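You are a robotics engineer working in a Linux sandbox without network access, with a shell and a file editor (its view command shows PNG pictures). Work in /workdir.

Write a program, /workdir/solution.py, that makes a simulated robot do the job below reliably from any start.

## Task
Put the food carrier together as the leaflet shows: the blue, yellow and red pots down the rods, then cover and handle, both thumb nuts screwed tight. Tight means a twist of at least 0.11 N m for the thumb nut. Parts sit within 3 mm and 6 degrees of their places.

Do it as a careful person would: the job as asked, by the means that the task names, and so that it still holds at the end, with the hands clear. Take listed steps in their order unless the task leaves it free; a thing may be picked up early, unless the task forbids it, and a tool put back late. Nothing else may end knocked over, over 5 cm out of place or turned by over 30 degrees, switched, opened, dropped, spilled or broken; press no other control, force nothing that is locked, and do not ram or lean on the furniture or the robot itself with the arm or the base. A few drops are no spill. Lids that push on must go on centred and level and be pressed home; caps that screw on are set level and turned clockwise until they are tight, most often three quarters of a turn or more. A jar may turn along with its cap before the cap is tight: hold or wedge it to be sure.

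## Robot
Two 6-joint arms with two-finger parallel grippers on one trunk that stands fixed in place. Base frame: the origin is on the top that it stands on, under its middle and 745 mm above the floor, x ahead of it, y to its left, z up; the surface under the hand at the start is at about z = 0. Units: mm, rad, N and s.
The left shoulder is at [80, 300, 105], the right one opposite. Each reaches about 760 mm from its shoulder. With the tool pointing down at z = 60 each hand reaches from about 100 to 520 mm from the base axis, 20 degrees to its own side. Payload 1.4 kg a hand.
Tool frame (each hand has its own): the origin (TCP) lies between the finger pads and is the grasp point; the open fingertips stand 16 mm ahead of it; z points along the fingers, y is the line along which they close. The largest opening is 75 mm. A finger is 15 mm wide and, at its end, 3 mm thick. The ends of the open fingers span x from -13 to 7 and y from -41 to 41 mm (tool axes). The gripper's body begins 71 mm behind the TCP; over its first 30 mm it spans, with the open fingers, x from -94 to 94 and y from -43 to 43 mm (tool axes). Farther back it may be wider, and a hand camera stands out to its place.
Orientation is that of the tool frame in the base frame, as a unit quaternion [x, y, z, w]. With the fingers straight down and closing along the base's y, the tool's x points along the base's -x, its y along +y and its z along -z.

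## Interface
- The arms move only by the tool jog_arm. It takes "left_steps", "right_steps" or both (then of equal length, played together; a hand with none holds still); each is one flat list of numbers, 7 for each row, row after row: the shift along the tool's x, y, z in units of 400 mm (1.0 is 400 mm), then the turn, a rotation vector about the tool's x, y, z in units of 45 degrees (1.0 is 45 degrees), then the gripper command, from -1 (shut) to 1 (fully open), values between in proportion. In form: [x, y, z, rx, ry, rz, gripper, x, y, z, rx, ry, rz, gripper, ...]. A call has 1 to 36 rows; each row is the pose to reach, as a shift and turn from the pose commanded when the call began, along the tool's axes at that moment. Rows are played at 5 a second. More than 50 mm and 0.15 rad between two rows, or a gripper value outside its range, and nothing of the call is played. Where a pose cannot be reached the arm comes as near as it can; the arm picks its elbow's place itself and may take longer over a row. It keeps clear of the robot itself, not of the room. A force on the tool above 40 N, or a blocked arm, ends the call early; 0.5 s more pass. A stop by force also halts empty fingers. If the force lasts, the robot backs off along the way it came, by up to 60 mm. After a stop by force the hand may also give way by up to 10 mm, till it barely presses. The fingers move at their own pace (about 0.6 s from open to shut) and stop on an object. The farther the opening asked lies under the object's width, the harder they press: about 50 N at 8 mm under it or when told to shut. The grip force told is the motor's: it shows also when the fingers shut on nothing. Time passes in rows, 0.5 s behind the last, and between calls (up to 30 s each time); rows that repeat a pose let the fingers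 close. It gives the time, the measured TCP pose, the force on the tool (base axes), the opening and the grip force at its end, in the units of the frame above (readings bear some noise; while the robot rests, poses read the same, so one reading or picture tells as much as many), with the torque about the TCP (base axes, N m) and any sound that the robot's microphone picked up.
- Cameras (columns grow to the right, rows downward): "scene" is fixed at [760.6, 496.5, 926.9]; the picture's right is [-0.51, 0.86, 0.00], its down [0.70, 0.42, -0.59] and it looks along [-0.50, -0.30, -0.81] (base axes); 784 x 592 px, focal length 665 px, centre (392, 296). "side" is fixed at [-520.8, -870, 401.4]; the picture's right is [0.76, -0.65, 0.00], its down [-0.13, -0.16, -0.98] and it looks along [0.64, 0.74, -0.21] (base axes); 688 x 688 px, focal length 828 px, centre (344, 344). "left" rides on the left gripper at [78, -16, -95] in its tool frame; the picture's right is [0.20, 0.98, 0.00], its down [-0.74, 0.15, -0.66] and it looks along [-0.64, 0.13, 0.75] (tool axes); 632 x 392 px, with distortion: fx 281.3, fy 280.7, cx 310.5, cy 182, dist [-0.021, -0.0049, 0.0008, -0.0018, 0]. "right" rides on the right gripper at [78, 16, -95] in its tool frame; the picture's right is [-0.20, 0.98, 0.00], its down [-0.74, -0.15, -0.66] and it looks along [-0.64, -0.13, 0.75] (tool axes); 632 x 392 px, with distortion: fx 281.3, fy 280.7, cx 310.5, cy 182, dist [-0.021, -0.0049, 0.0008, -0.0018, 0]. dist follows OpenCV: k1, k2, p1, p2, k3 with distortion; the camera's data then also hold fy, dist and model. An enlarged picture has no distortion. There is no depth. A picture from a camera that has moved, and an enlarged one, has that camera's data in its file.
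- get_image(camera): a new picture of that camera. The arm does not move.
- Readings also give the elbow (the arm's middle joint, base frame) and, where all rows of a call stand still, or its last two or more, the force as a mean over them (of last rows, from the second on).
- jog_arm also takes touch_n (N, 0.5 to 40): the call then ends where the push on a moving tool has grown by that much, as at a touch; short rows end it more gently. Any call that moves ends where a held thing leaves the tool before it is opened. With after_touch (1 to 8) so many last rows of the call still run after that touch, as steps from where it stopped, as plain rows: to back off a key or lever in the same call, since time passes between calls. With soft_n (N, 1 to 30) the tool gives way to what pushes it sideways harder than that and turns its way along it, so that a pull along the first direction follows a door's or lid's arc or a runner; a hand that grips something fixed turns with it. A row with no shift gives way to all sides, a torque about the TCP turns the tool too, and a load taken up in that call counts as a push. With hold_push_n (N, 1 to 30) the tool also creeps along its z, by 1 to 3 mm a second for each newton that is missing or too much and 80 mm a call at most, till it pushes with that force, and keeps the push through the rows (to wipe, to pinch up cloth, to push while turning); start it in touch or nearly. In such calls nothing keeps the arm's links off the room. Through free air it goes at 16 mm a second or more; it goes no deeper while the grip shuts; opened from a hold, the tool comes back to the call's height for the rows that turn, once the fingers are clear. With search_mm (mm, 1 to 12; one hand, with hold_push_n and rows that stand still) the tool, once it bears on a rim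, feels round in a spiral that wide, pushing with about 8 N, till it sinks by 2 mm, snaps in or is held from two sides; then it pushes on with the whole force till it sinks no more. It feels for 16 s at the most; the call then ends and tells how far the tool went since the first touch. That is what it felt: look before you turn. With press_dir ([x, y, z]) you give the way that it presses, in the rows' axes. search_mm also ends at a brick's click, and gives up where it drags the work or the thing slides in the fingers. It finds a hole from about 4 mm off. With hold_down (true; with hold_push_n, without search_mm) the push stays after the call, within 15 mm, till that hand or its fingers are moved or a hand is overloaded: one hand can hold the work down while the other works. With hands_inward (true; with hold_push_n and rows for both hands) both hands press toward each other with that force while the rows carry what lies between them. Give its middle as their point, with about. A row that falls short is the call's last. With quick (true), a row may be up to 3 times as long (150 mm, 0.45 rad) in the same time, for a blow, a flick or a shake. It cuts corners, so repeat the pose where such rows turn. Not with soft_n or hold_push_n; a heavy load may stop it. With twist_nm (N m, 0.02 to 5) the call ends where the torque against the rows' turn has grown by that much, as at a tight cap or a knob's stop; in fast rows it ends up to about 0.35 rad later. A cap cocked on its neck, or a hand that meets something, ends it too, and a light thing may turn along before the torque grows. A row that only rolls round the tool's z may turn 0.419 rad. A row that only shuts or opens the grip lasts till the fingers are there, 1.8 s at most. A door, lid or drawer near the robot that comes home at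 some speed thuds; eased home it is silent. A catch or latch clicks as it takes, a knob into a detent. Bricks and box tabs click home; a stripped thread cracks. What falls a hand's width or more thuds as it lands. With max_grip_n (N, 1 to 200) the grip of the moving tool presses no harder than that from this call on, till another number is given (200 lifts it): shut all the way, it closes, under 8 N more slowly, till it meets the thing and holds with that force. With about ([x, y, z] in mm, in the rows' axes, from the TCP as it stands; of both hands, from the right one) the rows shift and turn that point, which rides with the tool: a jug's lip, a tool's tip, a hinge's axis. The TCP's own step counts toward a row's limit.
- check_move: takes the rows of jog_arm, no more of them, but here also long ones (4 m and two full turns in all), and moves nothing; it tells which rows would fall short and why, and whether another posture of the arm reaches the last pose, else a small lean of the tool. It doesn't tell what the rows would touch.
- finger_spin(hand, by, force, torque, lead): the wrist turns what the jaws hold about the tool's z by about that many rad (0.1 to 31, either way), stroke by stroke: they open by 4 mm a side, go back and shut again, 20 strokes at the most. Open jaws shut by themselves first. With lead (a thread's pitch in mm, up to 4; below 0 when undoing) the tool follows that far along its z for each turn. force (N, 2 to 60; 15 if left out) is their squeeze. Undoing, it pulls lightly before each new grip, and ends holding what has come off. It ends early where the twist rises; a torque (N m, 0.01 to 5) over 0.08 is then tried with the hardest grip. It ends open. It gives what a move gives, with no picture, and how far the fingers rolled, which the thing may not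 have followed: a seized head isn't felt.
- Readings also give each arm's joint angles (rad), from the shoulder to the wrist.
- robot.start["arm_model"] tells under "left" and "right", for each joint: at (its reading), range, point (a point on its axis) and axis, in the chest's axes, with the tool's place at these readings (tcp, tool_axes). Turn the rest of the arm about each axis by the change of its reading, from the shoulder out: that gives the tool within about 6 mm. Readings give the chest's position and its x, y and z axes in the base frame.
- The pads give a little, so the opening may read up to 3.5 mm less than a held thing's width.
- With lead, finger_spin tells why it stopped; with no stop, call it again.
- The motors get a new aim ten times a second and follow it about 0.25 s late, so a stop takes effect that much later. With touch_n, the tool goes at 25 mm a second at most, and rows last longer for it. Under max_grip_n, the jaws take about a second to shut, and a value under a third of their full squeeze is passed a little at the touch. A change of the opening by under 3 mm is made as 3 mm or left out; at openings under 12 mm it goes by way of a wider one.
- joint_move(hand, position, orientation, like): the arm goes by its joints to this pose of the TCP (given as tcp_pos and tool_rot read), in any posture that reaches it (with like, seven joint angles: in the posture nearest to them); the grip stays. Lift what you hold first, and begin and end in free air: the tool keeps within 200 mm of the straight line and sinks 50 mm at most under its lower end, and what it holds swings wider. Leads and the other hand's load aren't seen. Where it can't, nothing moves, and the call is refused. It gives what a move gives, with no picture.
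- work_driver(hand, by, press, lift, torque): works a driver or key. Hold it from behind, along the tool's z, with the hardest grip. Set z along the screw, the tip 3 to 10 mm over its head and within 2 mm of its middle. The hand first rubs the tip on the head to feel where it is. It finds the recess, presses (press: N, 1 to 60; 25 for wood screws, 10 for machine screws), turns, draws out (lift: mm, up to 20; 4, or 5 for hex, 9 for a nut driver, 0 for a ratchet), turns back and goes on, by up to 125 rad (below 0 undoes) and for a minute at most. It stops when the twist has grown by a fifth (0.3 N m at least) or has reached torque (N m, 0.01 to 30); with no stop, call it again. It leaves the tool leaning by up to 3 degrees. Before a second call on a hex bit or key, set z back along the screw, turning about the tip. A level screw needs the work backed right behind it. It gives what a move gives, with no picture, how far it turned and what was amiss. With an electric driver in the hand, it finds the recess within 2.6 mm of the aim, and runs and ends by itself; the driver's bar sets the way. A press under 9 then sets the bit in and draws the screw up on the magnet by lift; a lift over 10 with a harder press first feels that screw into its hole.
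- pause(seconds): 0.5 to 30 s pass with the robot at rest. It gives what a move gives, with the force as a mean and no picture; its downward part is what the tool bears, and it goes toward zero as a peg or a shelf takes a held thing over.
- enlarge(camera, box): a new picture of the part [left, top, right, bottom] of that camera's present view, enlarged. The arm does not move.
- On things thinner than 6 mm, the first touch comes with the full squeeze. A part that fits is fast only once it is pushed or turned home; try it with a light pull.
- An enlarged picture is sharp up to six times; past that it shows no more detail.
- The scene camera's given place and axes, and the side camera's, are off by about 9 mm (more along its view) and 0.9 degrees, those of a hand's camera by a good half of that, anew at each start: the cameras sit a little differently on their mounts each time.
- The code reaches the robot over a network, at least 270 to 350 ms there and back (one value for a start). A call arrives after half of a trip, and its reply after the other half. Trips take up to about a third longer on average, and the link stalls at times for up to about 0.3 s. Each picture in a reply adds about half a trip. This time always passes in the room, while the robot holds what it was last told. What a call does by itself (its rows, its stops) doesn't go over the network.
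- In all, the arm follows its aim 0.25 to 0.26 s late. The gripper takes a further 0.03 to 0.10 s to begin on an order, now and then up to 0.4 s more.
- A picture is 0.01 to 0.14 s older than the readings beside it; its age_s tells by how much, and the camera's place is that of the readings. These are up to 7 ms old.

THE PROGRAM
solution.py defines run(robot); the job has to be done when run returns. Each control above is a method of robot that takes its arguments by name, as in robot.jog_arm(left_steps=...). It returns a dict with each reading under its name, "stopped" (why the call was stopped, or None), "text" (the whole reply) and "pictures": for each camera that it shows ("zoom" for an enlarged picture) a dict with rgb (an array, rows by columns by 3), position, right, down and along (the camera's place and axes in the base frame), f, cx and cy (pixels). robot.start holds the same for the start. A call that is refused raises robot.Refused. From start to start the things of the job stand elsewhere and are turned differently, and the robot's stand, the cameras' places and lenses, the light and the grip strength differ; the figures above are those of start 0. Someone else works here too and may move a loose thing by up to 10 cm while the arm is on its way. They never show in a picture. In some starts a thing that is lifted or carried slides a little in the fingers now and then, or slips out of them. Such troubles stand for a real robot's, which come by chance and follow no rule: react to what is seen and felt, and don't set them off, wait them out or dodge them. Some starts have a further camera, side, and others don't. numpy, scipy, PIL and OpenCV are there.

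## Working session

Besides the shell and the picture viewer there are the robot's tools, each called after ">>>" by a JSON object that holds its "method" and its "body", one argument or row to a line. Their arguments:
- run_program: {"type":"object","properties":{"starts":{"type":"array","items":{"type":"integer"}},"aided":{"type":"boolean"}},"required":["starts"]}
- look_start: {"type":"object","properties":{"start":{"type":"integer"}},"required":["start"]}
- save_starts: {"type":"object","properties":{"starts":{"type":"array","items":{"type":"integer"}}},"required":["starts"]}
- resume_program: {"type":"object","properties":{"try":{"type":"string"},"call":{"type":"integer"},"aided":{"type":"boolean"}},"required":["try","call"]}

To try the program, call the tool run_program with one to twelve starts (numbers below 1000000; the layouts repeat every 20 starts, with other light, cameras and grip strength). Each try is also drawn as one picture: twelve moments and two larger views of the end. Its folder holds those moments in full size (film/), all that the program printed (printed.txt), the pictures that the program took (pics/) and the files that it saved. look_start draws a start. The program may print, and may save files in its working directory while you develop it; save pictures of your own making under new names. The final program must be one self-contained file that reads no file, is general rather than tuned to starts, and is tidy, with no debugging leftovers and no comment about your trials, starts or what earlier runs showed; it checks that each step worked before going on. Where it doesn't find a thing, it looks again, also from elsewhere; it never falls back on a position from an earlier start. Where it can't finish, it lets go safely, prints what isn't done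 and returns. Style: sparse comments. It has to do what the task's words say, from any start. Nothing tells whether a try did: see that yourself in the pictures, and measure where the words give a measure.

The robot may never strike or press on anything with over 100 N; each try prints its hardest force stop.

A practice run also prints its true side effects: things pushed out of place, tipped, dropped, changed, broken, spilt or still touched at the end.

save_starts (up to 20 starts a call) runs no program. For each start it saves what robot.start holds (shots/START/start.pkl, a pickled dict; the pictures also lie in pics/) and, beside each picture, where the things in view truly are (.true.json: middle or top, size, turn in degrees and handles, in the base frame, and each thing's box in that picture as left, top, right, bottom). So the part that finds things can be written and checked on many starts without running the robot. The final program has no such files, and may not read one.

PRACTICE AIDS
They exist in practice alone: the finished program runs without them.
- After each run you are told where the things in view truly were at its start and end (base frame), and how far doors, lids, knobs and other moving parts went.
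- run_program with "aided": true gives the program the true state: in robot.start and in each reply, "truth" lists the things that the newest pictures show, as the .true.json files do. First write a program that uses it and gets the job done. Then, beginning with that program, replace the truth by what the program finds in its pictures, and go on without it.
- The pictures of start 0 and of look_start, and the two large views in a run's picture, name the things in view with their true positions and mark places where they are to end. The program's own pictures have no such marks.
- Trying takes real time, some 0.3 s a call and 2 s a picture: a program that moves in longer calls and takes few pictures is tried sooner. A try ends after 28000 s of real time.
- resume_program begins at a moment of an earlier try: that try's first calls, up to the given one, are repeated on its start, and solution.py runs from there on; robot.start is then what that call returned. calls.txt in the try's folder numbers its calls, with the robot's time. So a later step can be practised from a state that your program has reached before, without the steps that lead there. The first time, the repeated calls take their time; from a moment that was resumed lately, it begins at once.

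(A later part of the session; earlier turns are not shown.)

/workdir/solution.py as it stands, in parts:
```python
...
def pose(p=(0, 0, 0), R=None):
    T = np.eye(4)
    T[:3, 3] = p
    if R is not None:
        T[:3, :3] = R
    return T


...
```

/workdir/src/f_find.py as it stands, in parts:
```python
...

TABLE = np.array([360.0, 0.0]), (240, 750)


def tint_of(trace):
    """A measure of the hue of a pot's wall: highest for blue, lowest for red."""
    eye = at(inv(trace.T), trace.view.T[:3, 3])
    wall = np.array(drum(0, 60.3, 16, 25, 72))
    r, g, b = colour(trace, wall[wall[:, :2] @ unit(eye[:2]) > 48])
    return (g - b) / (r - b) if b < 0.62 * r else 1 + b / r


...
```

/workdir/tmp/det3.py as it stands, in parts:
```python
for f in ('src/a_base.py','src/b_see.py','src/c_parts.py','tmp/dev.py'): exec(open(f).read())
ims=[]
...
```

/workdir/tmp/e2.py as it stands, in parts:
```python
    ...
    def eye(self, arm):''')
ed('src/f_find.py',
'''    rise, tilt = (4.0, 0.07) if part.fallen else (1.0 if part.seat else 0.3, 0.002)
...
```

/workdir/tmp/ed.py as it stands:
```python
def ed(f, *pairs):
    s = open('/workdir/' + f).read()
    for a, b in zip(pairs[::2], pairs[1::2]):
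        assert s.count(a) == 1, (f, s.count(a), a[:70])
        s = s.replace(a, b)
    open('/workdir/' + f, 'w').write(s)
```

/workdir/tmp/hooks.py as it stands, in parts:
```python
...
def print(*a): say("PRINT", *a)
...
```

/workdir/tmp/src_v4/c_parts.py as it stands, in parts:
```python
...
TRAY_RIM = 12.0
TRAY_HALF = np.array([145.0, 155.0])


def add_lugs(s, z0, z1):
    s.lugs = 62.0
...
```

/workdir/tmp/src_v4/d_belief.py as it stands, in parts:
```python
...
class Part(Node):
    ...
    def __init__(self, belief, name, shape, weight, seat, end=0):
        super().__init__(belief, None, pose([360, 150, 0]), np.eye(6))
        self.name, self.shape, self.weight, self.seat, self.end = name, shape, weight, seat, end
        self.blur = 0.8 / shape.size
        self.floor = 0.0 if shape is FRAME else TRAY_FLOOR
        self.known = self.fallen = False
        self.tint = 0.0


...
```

```bash
cd /workdir && cat src/i_screw.py src/j_run.py; cat tmp/hooks.py; cat tmp/brief.sh; ls runs | tail -20
```

```text
# ------------------------------------------------------------ the thumb nuts
# The carrier stands loose. It takes about 0.2 N m to turn it on the table, so a nut that takes it along is
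# tight and cannot be overturned.

GAPE = 35.0


def nut_tool(centre, heading, pitch):
    return pose(centre + 2.5 * UP) @ nut_grasp(heading, pitch)


def swing(cell, arm, nut, pitch):
    """The widest clockwise run of headings over which the open fingers can go round a nut."""
    room, centre = cell.gauge(arm, GAPE, but=[nut], beside=[]), at(cell.frame.T, [nut.end * PITCH, 0, 141])
    headings = math.atan2(*(centre - arm.seat[:3, 3])[1::-1]) + degrees(90, -91, -5)
    tools = [nut_tool(centre, heading, pitch) for heading in headings]
    runs, count = ndimage.label([rating(arm, [T, shifted(T, 7 * UP), backed(T, 30)], lambda q: room(q) - 2) > -math.inf
                                 for T in tools])
    return max([headings[runs == k + 1] for k in range(count)] + [[]], key=len)


class Screwer:
    """The hand that is best placed for a nut, at work on it."""

    def __init__(self, cell, nut):
        self.cell, self.nut = cell, nut
        self.carrier = joined(cell.stack)
        self.sight([None])
        options = [(arm, pitch, swing(cell, arm, nut, pitch)) for arm in cell.arms.values() for pitch in degrees(15, 51, 5)]
        self.arm, self.pitch, self.swing = max(options, key=lambda option: min(len(option[2]), 26) - 8 * option[1])
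        if len(self.swing) < 4:
            raise Trouble("there is no room to turn it")
        self.heading, self.gripping = self.swing[0], False

    def centre(self):
        return at(self.cell.frame.T, [self.nut.end * PITCH, 0, self.nut.local[2, 3]])

    def tool(self, heading):
        return nut_tool(self.centre(), heading, self.pitch)

    def height(self):
        """How far the nut stands above the handle's foot."""
        return self.nut.local[2, 3] - self.cell.handle.seat - 4

    def twist(self):
        """The torque against clockwise turning, about the nut's axis."""
        reply, hand = self.arm.reply, self.arm.hand
        lever = (self.arm.T[:3, 3] - self.centre()) / 1000
        return reply[hand + "_torque"][2] + np.cross(lever, reply[hand + "_wrist_force"])[2]

    def sight(self, eyes, angle=0.0):
        """Measures carrier and nut; returns how much of the nut's last turn by an angle the carrier has shared."""
        cell, frame = self.cell, self.cell.frame
        yaw, points = yaw_of(frame.T), cell.outline([self.nut, *cell.stack[-2:]], 8 + 60 * angle)
        views = [(eye, view) for eye in eyes if (view := cell.picture(eye, points))]
        frame.loosen(TOUCHED)
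        for part in cell.stack[-2:]:
            part.loosen(0.1 * SEATED)

        def agreement(T):
            covs = [cell.belief.relate(frame, cell.aim(view, eye, cell.stack))[2] for eye, view in views]
            return sum(fit(view, self.carrier, T, T, cov, 2.0).matched() for (_, view), cov in zip(views, covs))

        if angle > 0:
            ways = [turned(frame.T, -a * UP, self.centre()) for a in np.arange(0, angle + 0.025, 0.025)]
            frame.local = ways[np.argmax([agreement(T) - 0.002 * k for k, T in enumerate(ways)])]
            frame.loosen(TOUCHED)
        seen = [cell.sight_carrier(view, eye) | bool(cell.sight(view, eye, self.nut)) for eye, view in views]
        if not any(seen) and len(eyes) > 1:
            raise Trouble("the carrier is not where it was")
        return wrap(yaw - yaw_of(frame.T))

    def come(self):
        """Brings the open fingers round the nut."""
        self.cell.park(self.cell.other(self.arm))
        self.cell.travel(self.arm, self.arm.solve(backed(self.tool(self.heading), 28)), GAPE)
        self.sight([None, self.arm])
        self.arm.glide(backed(self.tool(self.heading), 8), 8.0)

    def arc(self, heading, step, grip):
        arm = self.arm
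        headings = np.linspace(self.heading, heading, 2 + int(abs(heading - self.heading) / 0.08))[1:]
        postures = [arm.solve(self.tool(h)) for h in headings]
        if min(map(slack, postures)) < 0:
            raise Trouble("it is out of reach")
        arm.play(arm.pace([arm.q] + postures, step), not self.gripping, grip)
        self.heading = heading + wrap(math.atan2(-arm.T[0, 1], arm.T[1, 1]) - heading)

    def turn(self, angle, step):
        """Turns the nut clockwise by up to an angle, with a new grip if the swing is used up."""
        if self.gripping and self.heading - self.swing[-1] < min(angle, 0.2):
            self.gripping = False
            self.arc(self.swing[0], 40.0, GAPE)
        grip = None if self.gripping else 0.0
        if not self.gripping:
            self.sight([None, self.arm])
            self.arm.settle(self.tool(self.heading), 1.8, 2)
        before, self.gripping = self.heading, True
        self.arc(max(self.swing[-1], self.heading - angle), step, grip)
        if not holds(self.arm, self.nut):
            raise Trouble("the fingers missed it")
        return before - self.heading

    def advance(self, angle):
        self.nut.local = shifted(self.nut.local, -angle / (2 * math.pi) * THREAD_LEAD * UP)
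        self.nut.loosen(spread(0.03, 0.05 * angle, 0, 0))

    def run_down(self):
        """Turns the nut down till it all but touches the handle."""
        for _ in range(120):
            left = (self.height() - 0.5) * 2 * math.pi / THREAD_LEAD
            if left < 0.4:
                return
            angle = self.turn(left, 34.0)
            along = self.sight([None, self.arm], angle) if self.twist() > 0.18 else 0.0
            self.advance(angle - along)
            if along > 0.1 and self.height() < 2:
                return
        raise Trouble("it does not go down")

    def tighten(self, expected):
        """Turns in steps that shorten as the expected twist rises, till the carrier turns along.
        Returns how far the nut went."""
        went = shared = twist = 0.0
        while went < 20:
            stride = np.interp(expected, [0.08, 0.17], [0.35 if self.height() > 0 else 0.21, 0.1])
            before, angle = twist, self.turn(float(stride), 10.0)
            twist, along = self.twist(), self.sight([None, self.arm], angle)
            expected = max(twist, 0.85 * expected)
            shared = shared + along if along > 0.2 * angle else 0.0
            self.advance(angle - along)
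            if shared > (0.04 if twist > 0.18 else 0.14) or min(twist, before) > 0.28:
                if self.height() > 1:
                    raise Trouble("it sticks above the handle")
                return went
            went += max(angle - along, 0.02)
        raise Trouble("it does not get tight")


def screw(cell, nut, job):
    """Does a job on a nut, starting over after each mishap."""
    for _ in range(6):
        try:
            screwer = Screwer(cell, nut)
            screwer.come()
            result = job(screwer)
            withdraw(screwer.arm, GAPE)
            return result
        except Trouble as trouble:
            print(f"{nut.name}: {trouble}")
            recover(cell)
            with contextlib.suppress(Trouble):
                find_carrier(cell)
    raise Trouble(f"the {nut.name} is not tight")


def screw_down(cell):
    """Both nuts go down before either is tightened, or the cover would be levered up on the other side.
    Then each is tried with a new grip till it goes no further."""
    first, second = cell.nuts
    screw(cell, first, Screwer.run_down)
    screw(cell, second, lambda screwer: (screwer.run_down(), screwer.tighten(0.1)))
    screw(cell, first, lambda screwer: screwer.tighten(0.1))
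    doubtful = [second, first]
    for _ in range(3):
        doubtful = [nut for nut in doubtful if screw(cell, nut, lambda screwer: screwer.tighten(0.25)) > 0.7]
    if doubtful:
        raise Trouble(f"the {doubtful[0].name} does not stay tight")


# ------------------------------------------------------------------ the job

def stack_up(cell):
    take_stock(cell)
    inspect(cell, cell.by_nearness(cell.frame.T[1, 3])[0], cell.frame)
    for part in (*cell.pots, cell.cover, cell.handle):
        mount(cell, part)
        cell.stack.append(part)
    for nut in cell.nuts:
        mount(cell, nut)


def clear_away(cell):
    """Puts down whatever is still held and takes both hands away."""
    for arm in cell.arms.values():
        with contextlib.suppress(Trouble):
            if arm.load:
                set_down(cell, arm, range(len(arm.load.shape.rests)))
        with contextlib.suppress(Trouble):
            cell.park(arm)


def run(robot):
    cell = Cell(robot)
    try:
        stack_up(cell)
        screw_down(cell)
        print("The food carrier is put together and both thumb nuts are tight.")
    except Trouble as trouble:
        loose = [p.name for p in cell.parts if cell.frame not in (p, p.parent)]
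        print(f"Not done: {trouble}. Not on the rods: {', '.join(loose) or 'nothing'}. The nuts may not be tight.")
    clear_away(cell)


# ======== dev hooks
import pickle, time, traceback, builtins
np.set_printoptions(precision=2, suppress=True, linewidth=200)
STATE = {}
def say(*a):
    with open("log.txt", "a") as f: builtins.print("%5.0f" % STATE.get("t", 0), "c%d" % STATE.get("calls", 0), *a, file=f)
def print(*a): say("PRINT", *a)
def desc(T): return "(%.1f %.1f %.1f yaw %.1f tilt %.1f)" % (*T[:3, 3], math.degrees(yaw_of(T)), math.degrees(tilt_of(T)))
def overlay(trace, tag):
    v = trace.view; im = (255*(v.rgb/255.)**0.75).astype("uint8").copy()
    if len(trace.P):
        for p, m in zip(v.project(at(trace.T, trace.P))[0], trace.match):
            cv2.circle(im, tuple(int(x) for x in np.clip(p, -999, 2000)*16), 18, (0,255,0) if m > .5 else (255,0,255), -1, cv2.LINE_AA, 4)
    n = STATE["n"] = STATE.get("n", -1) + 1
    cv2.putText(im, f"{n} {tag}", (4, 16), 0, 0.55, (255, 255, 0), 1); cv2.imwrite(f"o{n:03d}.jpg", im[:, :, ::-1], [1, 80]); return n
def truth(part):
    if part.shape not in (POT, COVER, HANDLE, NUT, FRAME): return ""
    key = {POT: part.name.replace(" pot", " enamel pot"), COVER: "enamel cover", HANDLE: "carrying handle", NUT: "thumb nut", FRAME: "carrier frame"}[part.shape]
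    mid = at(part.T, [0, 0, {POT: 21.5, COVER: 14.5, HANDLE: 27, NUT: 8, FRAME: 76.5}[part.shape]])
    c = [t for t in STATE.get("truth", []) if key in t["name"]]
    if not c: return ""
    t = min(c, key=lambda t: norm(mid - t["centre"])); return "TRUE %s yaw %s tilt %s err %s" % (t["centre"], t["yaw"], t.get("tilt"), (mid - t["centre"]).round(1))
def wrap_fn(owner, name, before=None, after=None):
    f = getattr(owner, name) if owner else globals()[name]
    def g(*a, **k):
        b = before(*a, **k) if before else None; t = time.process_time()
        r = f(*a, **k); STATE["cpu"] = time.process_time() - t
        if after: after(r, b, *a, **k)
        return r
    setattr(owner, name, g) if owner else globals().__setitem__(name, g)
def _set(k, v): STATE[k] = v
wrap_fn(None, "lock", after=lambda r, b, *a: _set("last", r))
def _sight(r, b, self, view, arm, part, slop=None):
    t = STATE["last"]
    if r is None and t is not None and t.share > 0.25: say("  miss", part.name, arm.hand if arm else "scene", "#%d q %.2f s %.1f share %.2f all %.2f" % (overlay(t, "MISS " + part.name), t.quality(), t.surprise, t.share, t.matched()))
wrap_fn(Cell, "sight", lambda *a: _set("last", None), _sight)
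def _update(r, before, self, node, camera, trace):
    name = getattr(node, "name", "fingers"); who = camera.parent.hand if camera.parent else "scene"
    say("  see", name, who, "#%d q %.2f s %.1f sh %.2f%s" % (overlay(trace, name + " " + who), trace.quality(), trace.surprise, trace.share, " lug %.2f/%.0f" % (trace.matched(trace.lug), trace.weight[trace.lug].sum()) if trace.shape.lugs < 99 else ""), "d", drift(trace.T, before)[:3].round(1), "%.1f" % math.degrees(gap(trace.T, before)[1]), desc(node.T))
wrap_fn(Belief, "update", lambda self, node, *a: node.T, _update)
wrap_fn(Node, "loosen", lambda self, cov: say("  LOOSEN", getattr(self, "name", "")) if cov[0, 0] > 8 else None)
def _hear(r, b, self, reply):
    if reply["stopped"] or "reach" in reply["text"]: say("!!", reply["stopped"] or [l for l in reply["text"].split("\n") if "reach" in l], "| gap", self.opening, "F", reply[self.hand + "_wrist_force"], desc(self.T), "load", self.load and desc(self.load.T))
wrap_fn(Arm, "hear", after=_hear)
def _matches(r, b, cell, view, camera, part, middle, extent, count, *g):
    say("  matches", part.name, np.round(middle), extent, [("%.2f" % t.quality(), rest_of(t.shape, t.T), tuple(int(x) for x in t.T[:2, 3])) for t in r[:5]], "%.1fs" % STATE["cpu"])
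wrap_fn(None, "matches", after=_matches)
wrap_fn(None, "survey", lambda cell, wanted: say("SURVEY", [p.name for p in wanted]), lambda r, b, cell, wanted: [say("found", p.name, desc(p.T), "%.2f" % p.tint, truth(p)) for p in wanted])
wrap_fn(None, "find_trays", after=lambda r, b, cell: say("TRAYS", [desc(T) for T in cell.trays], [(t["centre"], t["yaw"]) for t in STATE.get("truth", []) if t["name"] in ("cover tray", "pot tray")], [(p.name, "%.2f" % p.tint, truth(p)[-22:]) for p in cell.pots]))
wrap_fn(None, "find_carrier", lambda cell: say("FIND CARRIER"), lambda r, b, cell: say("carrier", desc(cell.frame.T), truth(cell.frame)))
wrap_fn(None, "misfit", after=lambda r, b, *a: r[0] < 20 and say("misfit %.2f" % r[0], r[1]))
def _step(r, b, self, T, arms, goals):
    say("STEP", self.part.name, desc(T), list(goals), *((r[0], r[1].hand, "pitch %.0f" % math.degrees(math.atan2(-r[3][2, 0], -r[3][2, 2]))) if r else ("none",)), "%.1fs" % STATE["cpu"])
wrap_fn(Planner, "step", after=_step)
wrap_fn(None, "take", lambda cell, arm, part, *a: say("TAKE", part.name, arm.hand, desc(part.T), truth(part)), lambda r, b, cell, arm, part, spin, G: say("held", arm.opening, drift(inv(part.local), G)[:3].round(1), np.degrees(drift(inv(part.local), G)[3:]).round(1)))
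wrap_fn(None, "release", lambda arm, parent, rise: say("RELEASE", arm.load.name, desc(inv(parent.T) @ arm.load.T if parent else arm.load.T)))
wrap_fn(None, "post_watcher", after=lambda r, b, *a: say("watcher", r and desc(r.camera.T)))
wrap_fn(None, "settled", after=lambda r, b, cell, eyes, part: say("SETTLED", part.name, r, "frame", desc(cell.frame.T), truth(part)))
wrap_fn(None, "mount", after=lambda r, b, cell, part: checkpoint(cell, part.name.split()[0]))
wrap_fn(Screwer, "__init__", after=lambda r, b, self, *a: say("SCREWER", self.nut.name, self.arm.hand, round(math.degrees(self.pitch)), np.degrees(self.swing[[0, -1]]).round()))
wrap_fn(Screwer, "sight", after=lambda r, b, self, eyes, angle=0: say("along %.1f of %.1f" % (math.degrees(r), math.degrees(angle)), "yaw %.1f" % math.degrees(yaw_of(self.cell.frame.T)), "true", [t["yaw"] for t in STATE.get("truth", []) if "frame" in t["name"] or "carrying" in t["name"]], "%.1fs" % STATE["cpu"]))
def _turn(r, b, self, angle, step):
    say("turn", self.arm.hand, "%.0f of %.0f" % (math.degrees(r), math.degrees(angle)), "twist %.3f" % self.twist(), "height %.2f" % self.height(), "F", np.array(self.arm.reply[self.arm.hand + "_wrist_force"]), self.arm.opening, "frame %.1f %.1f %.1f" % (*self.cell.frame.T[:2, 3], math.degrees(yaw_of(self.cell.frame.T))))
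wrap_fn(Screwer, "turn", after=_turn)
wrap_fn(Screwer, "tighten", after=lambda r, b, self, t: say("TIGHT", self.nut.name, "went %.2f" % r, "twist %.3f" % self.twist(), "frame", desc(self.cell.frame.T)))

class Counting:
    def __init__(self, robot): self._r = robot; self.start = robot.start; self.Refused = robot.Refused; STATE.setdefault("calls", 0)
    def __getattr__(self, name):
        f = getattr(self._r, name)
        def call(**k):
            STATE["calls"] += 1; r = f(**k); STATE["t"] = r.get("time_s", STATE.get("t", 0))
            if r.get("truth"):
                new = {t["name"] for t in r["truth"]}; STATE["truth"] = r["truth"] + [t for t in STATE.get("truth", []) if t["name"] not in new]
            extra = [l for l in r.get("text", "").split("\n") if "sound" in l or "heard" in l]
            if extra: say("SOUND", extra)
            return r
        return call
SHAPES = dict(POT=POT, COVER=COVER, HANDLE=HANDLE, FRAME=FRAME, NUT=NUT)
class Pk(pickle.Pickler):
    def persistent_id(self, o):
        if isinstance(o, Counting): return "robot"
        if isinstance(o, Shape): return next((k for k, v in SHAPES.items() if v is o), None)
        if isinstance(o, type) and o.__name__ in ("Cell", "Arm", "Belief", "Node", "Part", "Lens", "Screwer"): return "class " + o.__name__
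def checkpoint(cell, tag):
    for a in cell.arms.values():
        if hasattr(a, "reply"): a.reply = {x: y for x, y in a.reply.items() if x != "pictures"}
    with open(f"cp_{tag}.pkl", "wb") as f: Pk(f).dump((cell, STATE["calls"]))
    say("CHECKPOINT", tag)
def restore(robot, path):
    class Up(pickle.Unpickler):
        def persistent_load(self, k): return robot if k == "robot" else globals()[k[6:]] if k.startswith("class ") else SHAPES[k]
    cell, STATE["calls"] = Up(open(path, "rb")).load()
    r = robot.start
    for a in cell.arms.values():
        g = gap(a.pose_in(r), forward(a.hand, a.reading)); say("restore", a.hand, g)
        if g[0] > 6 or g[1] > 0.04: a.hear(r); a.command = a.pose_in(r)
    return cell
wrap_fn(None, "recover", lambda cell: say("TROUBLE at", " < ".join(f.name for f in traceback.extract_tb(__import__("sys").exc_info()[2])[::-1] if f.name != "g")), lambda r, b, cell: checkpoint(cell, "rec%d" % STATE["calls"]))
_run = run
def run(robot):
    try: _run(Counting(robot))
    except Exception: say("CRASH", traceback.format_exc())
#!/bin/sh
# brief.sh run start [pattern]
f=/workdir/runs/$1_start$2/log.txt
grep -E "${3:-PRINT|TROUBLE|!!|CRASH|SOUND|TRAYS|SETTLED|FIND|TIGHT|Error|SURVEY}" $f | cut -c1-${4:-210}
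030_start14
030_start15
030_start16
030_start17
030_start18
030_start19
030_start3
030_start5
031_start42
031_start43
031_start44
031_start46
031_start47
031_start48
031_start49
031_start50
031_start51
031_start52
031_start55
031_start58
```

```bash
cd /workdir && cp -r src tmp/src_v5 && sh tmp/brief.sh 031 49 "PRINT|TROUBLE|!!|CRASH|SOUND|TRAYS|SETTLED|FIND|TIGHT|Error|SURVEY|TAKE|held|RELEASE|miss" 200 | head -70; cat runs/031_start49/printed.txt | head; ls runs/031_start49 | grep -v '^o[0-9]' | head -30
```

```text
    5 c2 SURVEY ['frame', 'pot', 'pot', 'pot', 'cover', 'handle', 'first thumb nut', 'second thumb nut']
   12 c14 TRAYS ['(364.5 -255.9 0.0 yaw 0.1 tilt 0.0)', '(363.9 412.6 0.0 yaw -0.2 tilt 0.0)'] [([355.0, 412.0, 6.0], -90.0), ([355.0, -258.0, 6.0], -90.0)] [('blue pot', '2.54', '0 err [ 6.7 -0.1 -0.
   38 c20 TAKE blue pot left (317.6 -184.5 4.9 yaw 0.2 tilt 0.1) TRUE [320.0, -183.0, 27.0] yaw 0.0 tilt 0 err [-2.4 -1.5 -0.6]
   56 c29 held 4.3 [-0.9 -1.2  0.2] [0.4 0.4 0.8]
  120 c78 RELEASE blue pot (-0.2 -0.5 6.7 yaw 179.8 tilt 0.3)
  127 c82 SETTLED blue pot True frame (389.6 64.9 -0.2 yaw 125.4 tilt 0.1) TRUE [392.0, 63.0, 28.0] yaw -55.0 tilt 0 err [-2.4  1.9 -0.7]
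  139 c86 TAKE yellow pot left (316.5 488.0 5.3 yaw 0.2 tilt 0.1) TRUE [320.0, 487.0, 27.0] yaw 0.0 tilt 0 err [-3.5  1.  -0.2]
  155 c95 held 4.3 [ 0.7 -0.7 -0.1] [ 0.5 -0.2  0.2]
  214 c140 RELEASE yellow pot (-0.5 -0.6 46.3 yaw -0.0 tilt 0.1)
  219 c144 SETTLED yellow pot True frame (390.2 64.7 -0.2 yaw 125.7 tilt 0.2) TRUE [392.0, 63.0, 68.0] yaw -55.0 tilt 0 err [-2.   1.6 -0.7]
  232 c148 TAKE red pot left (301.4 322.1 5.0 yaw 166.0 tilt 0.0) TRUE [305.0, 322.0, 27.0] yaw 166.0 tilt 0 err [-3.5  0.1 -0.5]
  245 c154   miss red pot left #152 q 0.60 s 0.8 share 0.64 all 0.71
  251 c157   miss red pot left #153 q 0.48 s 0.3 share 0.61 all 0.70
  251 c158   miss red pot left #154 q 0.54 s 0.2 share 0.61 all 0.72
  251 c158 PRINT red pot: it did not come up with the hand
  251 c158 TROUBLE at take < fetch < mount
  255 c160   miss red pot left #155 q 0.48 s 0.4 share 0.61 all 0.70
  255 c161   miss red pot left #156 q 0.54 s 0.2 share 0.61 all 0.72
  274 c165 RELEASE red pot (240.8 -1.5 0.1 yaw -59.9 tilt 0.2)
  277 c166 PRINT red pot: it cannot go on as it is held
  277 c166 TROUBLE at thread < mount
  282 c172 TAKE red pot left (240.3 -1.7 0.1 yaw 120.0 tilt 0.2) TRUE [241.0, -1.0, 22.0] yaw 120.0 tilt 0 err [-0.6 -0.7 -0.4]
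  299 c181 held 4.3 [-0.2 -0.6  0.2] [ 0.8 -0.2  1.1]
  350 c218 RELEASE red pot (-0.3 -0.4 85.9 yaw -0.1 tilt 0.1)
  354 c222 SETTLED red pot True frame (391.3 65.1 -0.2 yaw 125.6 tilt 0.2) TRUE [392.0, 63.0, 108.0] yaw 125.0 tilt 0 err [-1.   1.9 -0.7]
  365 c226 TAKE cover right (320.6 -332.3 4.8 yaw 0.1 tilt 0.0) TRUE [320.0, -333.0, 20.0] yaw 0.0 tilt 0 err [ 0.6  0.7 -0.7]
  378 c229   miss cover right #245 q 0.22 s 3.7 share 1.00 all 0.22
  378 c229 PRINT cover: it is no longer where it was
  378 c229 TROUBLE at take < fetch < mount
  384 c233   miss cover right #247 q 0.13 s 2.1 share 0.99 all 0.13
  391 c238 TAKE cover right (374.6 -306.2 5.4 yaw 1.0 tilt 0.1) TRUE [377.0, -307.0, 20.0] yaw 1.0 tilt 0 err [-2.4  0.7 -0.1]
  409 c248 held 22.6 [ 0.  -0.5  0.2] [-0.2  0.1 -0.1]
  459 c281 RELEASE cover (0.4 0.4 123.8 yaw -180.0 tilt 0.2)
  462 c285 SETTLED cover True frame (390.9 66.3 -0.1 yaw 125.4 tilt 0.2) TRUE [392.0, 65.0, 138.0] yaw 125.0 tilt 0 err [-1.5  1.1 -0. ]
  475 c289 TAKE handle left (453.2 414.7 5.5 yaw 90.3 tilt 0.0) TRUE [455.0, 412.0, 32.0] yaw -90.0 tilt 0 err [-1.8  2.7  0.5]
  497 c300 held 16.8 [-0.5 -0.4  1.5] [ 1.6 -0.   0.3]
  551 c340 RELEASE handle (-0.6 -0.5 137.5 yaw -180.0 tilt 0.3)
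  554 c344 SETTLED handle True frame (390.7 66.0 -0.1 yaw 125.5 tilt 0.1) TRUE [392.0, 63.0, 164.0] yaw 125.0 tilt 0 err [-1.6  2.8  0.3]
  565 c348 TAKE first thumb nut right (451.3 -277.8 5.5 yaw -5.5 tilt 0.0) TRUE [452.0, -278.0, 13.0] yaw -90.0 tilt 0 err [-0.7  0.2  0.5]
  585 c357 held 23.2 [-0.4 -0.1  0.2] [-0.1  0.3  0.2]
  600 c364   miss cover left #467 q 0.55 s 2.6 share 0.53 all 0.68
  605 c368   miss cover left #479 q 0.52 s 2.6 share 0.51 all 0.66
  609 c372   miss cover left #491 q 0.52 s 2.6 share 0.50 all 0.64
  613 c376   miss cover left #503 q 0.54 s 2.7 share 0.48 all 0.64
  618 c380   miss cover left #515 q 0.55 s 2.6 share 0.46 all 0.65
  622 c381 RELEASE first thumb nut (71.6 -0.5 147.0 yaw -104.9 tilt 0.3)
  625 c385   miss cover left #526 q 0.55 s 2.7 share 0.53 all 0.67
  625 c385 SETTLED first thumb nut True frame (390.7 66.0 -0.2 yaw 125.5 tilt 0.1) TRUE [350.0, 123.0, 155.0] yaw -4.0 tilt 0 err [-1.4  1.5 -0.5]
  639 c389 TAKE second thumb nut right (452.3 -196.7 3.6 yaw 0.0 tilt 0.0) TRUE [452.0, -198.0, 13.0] yaw -90.0 tilt 0 err [ 0.3  1.3 -1.4]
  661 c399 held 23.5 [0.8 0.2 0.2] [0.3 0.3 0. ]
  720 c444 RELEASE second thumb nut (-72.2 0.7 147.6 yaw -45.0 tilt 0.1)
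  722 c448 SETTLED second thumb nut True frame (391.0 66.1 -0.1 yaw 125.7 tilt 0.1) TRUE [433.0, 5.0, 155.0] yaw 56.0 tilt 0 err [-0.3  2.5 -0.3]
 1016 c535   miss cover right #803 q 0.49 s 1.0 share 0.51 all 0.70
 1073 c557   miss cover right #831 q 0.57 s 0.7 share 0.51 all 0.73
 1088 c563   miss cover right #838 q 0.55 s 0.9 share 0.50 all 0.73
 1103 c569   miss cover right #845 q 0.53 s 1.0 share 0.50 all 0.72
 1118 c575   miss cover right #852 q 0.51 s 1.2 share 0.52 all 0.70
 1134 c581   miss cover right #859 q 0.48 s 1.1 share 0.51 all 0.71
 1148 c586   miss cover right #866 q 0.48 s 0.9 share 0.52 all 0.70
 1163 c592   miss cover right #873 q 0.51 s 1.2 share 0.53 all 0.70
 1178 c598   miss cover right #880 q 0.51 s 1.2 share 0.51 all 0.71
 1205 c608   miss cover right #894 q 0.52 s 1.2 share 0.51 all 0.72
 1220 c614   miss cover right #901 q 0.47 s 1.1 share 0.51 all 0.70
 1236 c620   miss cover right #908 q 0.51 s 1.2 share 0.51 all 0.71
 1249 c625   miss cover right #915 q 0.48 s 1.3 share 0.51 all 0.70
 1265 c631   miss cover right #922 q 0.53 s 1.3 share 0.50 all 0.72
 1276 c635   miss cover right #929 q 0.47 s 1.6 share 0.50 all 0.70
 1288 c639   miss cover right #936 q 0.53 s 2.0 share 0.51 all 0.70
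 1304 c645   miss cover right #943 q 0.50 s 1.0 share 0.52 all 0.69
 1315 c649   miss cover right #950 q 0.48 s 1.2 share 0.50 all 0.70
calls.txt
cp_blue.pkl
cp_cover.pkl
cp_first.pkl
cp_handle.pkl
cp_rec159.pkl
cp_rec167.pkl
cp_rec230.pkl
cp_red.pkl
cp_second.pkl
cp_yellow.pkl
film
film.png
log.txt
pics
printed.txt
solution.py
```

```bash
cd /workdir && ls shots | head -30 | tr '\n' ' '; ls shots/0 shots/0/pics; python3 - <<'E'
import json,glob
f=glob.glob('shots/0/pics/*scene*.true.json')[0]
d=json.load(open(f))
for t in (d if isinstance(d,list) else d.get('things',d)): print(t)
E
cat tmp/ed.py
```

```text
0 1 10 11 12 13 14 15 16 17 18 19 2 3 4 5 6 7 8 9 shots/0:
pics
start.pkl

shots/0/pics:
000_left.json
000_left.png
000_left.true.json
000_right.json
000_right.png
000_right.true.json
000_scene.json
000_scene.png
000_scene.true.json
000_side.json
000_side.png
000_side.true.json
{'name': 'carrier frame', 'centre': [389.0, 76.0, 76.0], 'size': [162.0, 116.0, 153.0], 'yaw': 127.0, 'tilt': 0, 'foot_top_z': [0.0, 153.0], 'box': [211, 311, 330, 404]}
{'name': 'blue enamel pot', 'centre': [320.0, -133.0, 27.0], 'size': [161.0, 121.0, 43.0], 'yaw': 0.0, 'tilt': 0, 'foot_top_z': [5.0, 48.0], 'box': [163, 239, 240, 311]}
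{'name': 'yellow enamel pot', 'centre': [308.0, 550.0, 27.0], 'size': [161.0, 121.0, 43.0], 'yaw': 0.0, 'tilt': 0, 'foot_top_z': [5.0, 48.0], 'box': [539, 422, 633, 523]}
{'name': 'red enamel pot', 'centre': [307.0, 400.0, 27.0], 'size': [161.0, 121.0, 43.0], 'yaw': 0.0, 'tilt': 0, 'foot_top_z': [5.0, 48.0], 'box': [446, 374, 532, 466]}
{'name': 'enamel cover', 'centre': [320.0, -283.0, 20.0], 'size': [161.0, 120.0, 29.0], 'yaw': 0.0, 'tilt': 0, 'foot_top_z': [5.0, 34.0], 'box': [104, 216, 174, 278]}
{'name': 'carrying handle', 'centre': [442.0, 475.0, 32.0], 'size': [168.0, 24.0, 54.0], 'yaw': -90.0, 'tilt': 0, 'foot_top_z': [5.0, 59.0], 'box': [436, 496, 550, 572]}
{'name': 'thumb nut', 'centre': [452.0, -148.0, 13.0], 'size': [26.0, 26.0, 16.0], 'yaw': -90.0, 'tilt': 0, 'foot_top_z': [5.0, 21.0], 'box': [133, 324, 152, 341]}
{'name': 'thumb nut', 'centre': [452.0, -228.0, 13.0], 'size': [26.0, 26.0, 16.0], 'yaw': -90.0, 'tilt': 0, 'foot_top_z': [5.0, 21.0], 'box': [97, 303, 116, 319]}
{'name': 'cover tray', 'centre': [355.0, -208.0, 6.0], 'size': [310.0, 290.0, 12.0], 'yaw': -90.0, 'tilt': 0, 'foot_top_z': [0.0, 12.0], 'box': [32, 195, 279, 382]}
{'name': 'pot tray', 'centre': [342.0, 475.0, 6.0], 'size': [310.0, 290.0, 12.0], 'yaw': -90.0, 'tilt': 0, 'foot_top_z': [0.0, 12.0], 'box': [379, 351, 659, 592]}
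{'name': 'food carrier leaflet', 'centre': [605.0, 127.0, 133.0], 'size': [420.0, 193.0, 265.0], 'yaw': -90.0, 'tilt': 0, 'foot_top_z': [0.0, 265.0], 'box': [0, 366, 378, 592]}
{'name': 'linen tray', 'centre': [505.0, -203.0, -157.0], 'size': [250.0, 290.0, 12.0], 'yaw': -90.0, 'tilt': 0, 'foot_top_z': [-163.0, -151.0]}
{'name': 'brown carton front bottom flap', 'centre': [86.0, 237.0, -161.0], 'handles': [[56.0, 273.0, -161.0]], 'moves': 'turns', 'axis': [0.0, 1.0, 0.0], 'pivot': [124.0, 237.0, -161.0], 'now': 0.0, 'shut_open': [90.0, 0.0]}
def ed(f, *pairs):
    s = open('/workdir/' + f).read()
    for a, b in zip(pairs[::2], pairs[1::2]):
        assert s.count(a) == 1, (f, s.count(a), a[:70])
        s = s.replace(a, b)
    open('/workdir/' + f, 'w').write(s)
```

```bash
cd /workdir && python3 - <<'E'
import sys; sys.path.insert(0,'tmp')
from ed import ed
ed('src/f_find.py', '''TABLE = np.array([360.0, 0.0]), (240, 750)


def tint_of''', '''def tint_of''')
ed('src/c_parts.py', '''TRAY_HALF = np.array([145.0, 155.0])
''', '''TRAY_HALF = np.array([145.0, 155.0])
# The middle and the half extents of the region in which things are looked for.
TABLE = np.array([360.0, 0.0]), (240, 750)
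''')
ed('src/d_belief.py', 'pose([360, 150, 0])', 'pose([*TABLE[0], 0])')
ed('src/i_screw.py', '''# The carrier stands loose. It takes about 0.2 N m to turn it on the table, so a nut that takes it along is
# tight and cannot be overturned.
''', '''# The carrier stands loose, and its friction on the table exceeds the twist asked for. So a nut that takes
# it along is tight, and cannot be overturned.
''')
ed('src/j_run.py', '''    except Trouble as trouble:
        loose''', '''    except (Trouble, robot.Refused) as trouble:
        loose''')
E
./build.sh && grep -n "open(\|pickle\|truth\|import " solution.py; wc solution.py; awk 'length>130' solution.py | wc -l; python3 -m pyflakes solution.py 2>&1 | head; sed -n 1,14p solution.py
```

```text
1:import contextlib
2:import functools
3:import itertools
4:import math
6:import cv2
7:import numpy as np
8:from scipy import ndimage
9:from scipy.linalg import block_diag
10:from scipy.spatial import ConvexHull
11:from scipy.spatial.distance import cdist
12:from scipy.spatial.transform import Rotation
 2032 12056 91044 solution.py
4
python3.13: No module named pyflakes
import contextlib
import functools
import itertools
import math

import cv2
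import numpy as np
from scipy import ndimage
from scipy.linalg import block_diag
from scipy.spatial import ConvexHull
from scipy.spatial.distance import cdist
from scipy.spatial.transform import Rotation

UP = np.array([0.0, 0.0, 1.0])
```

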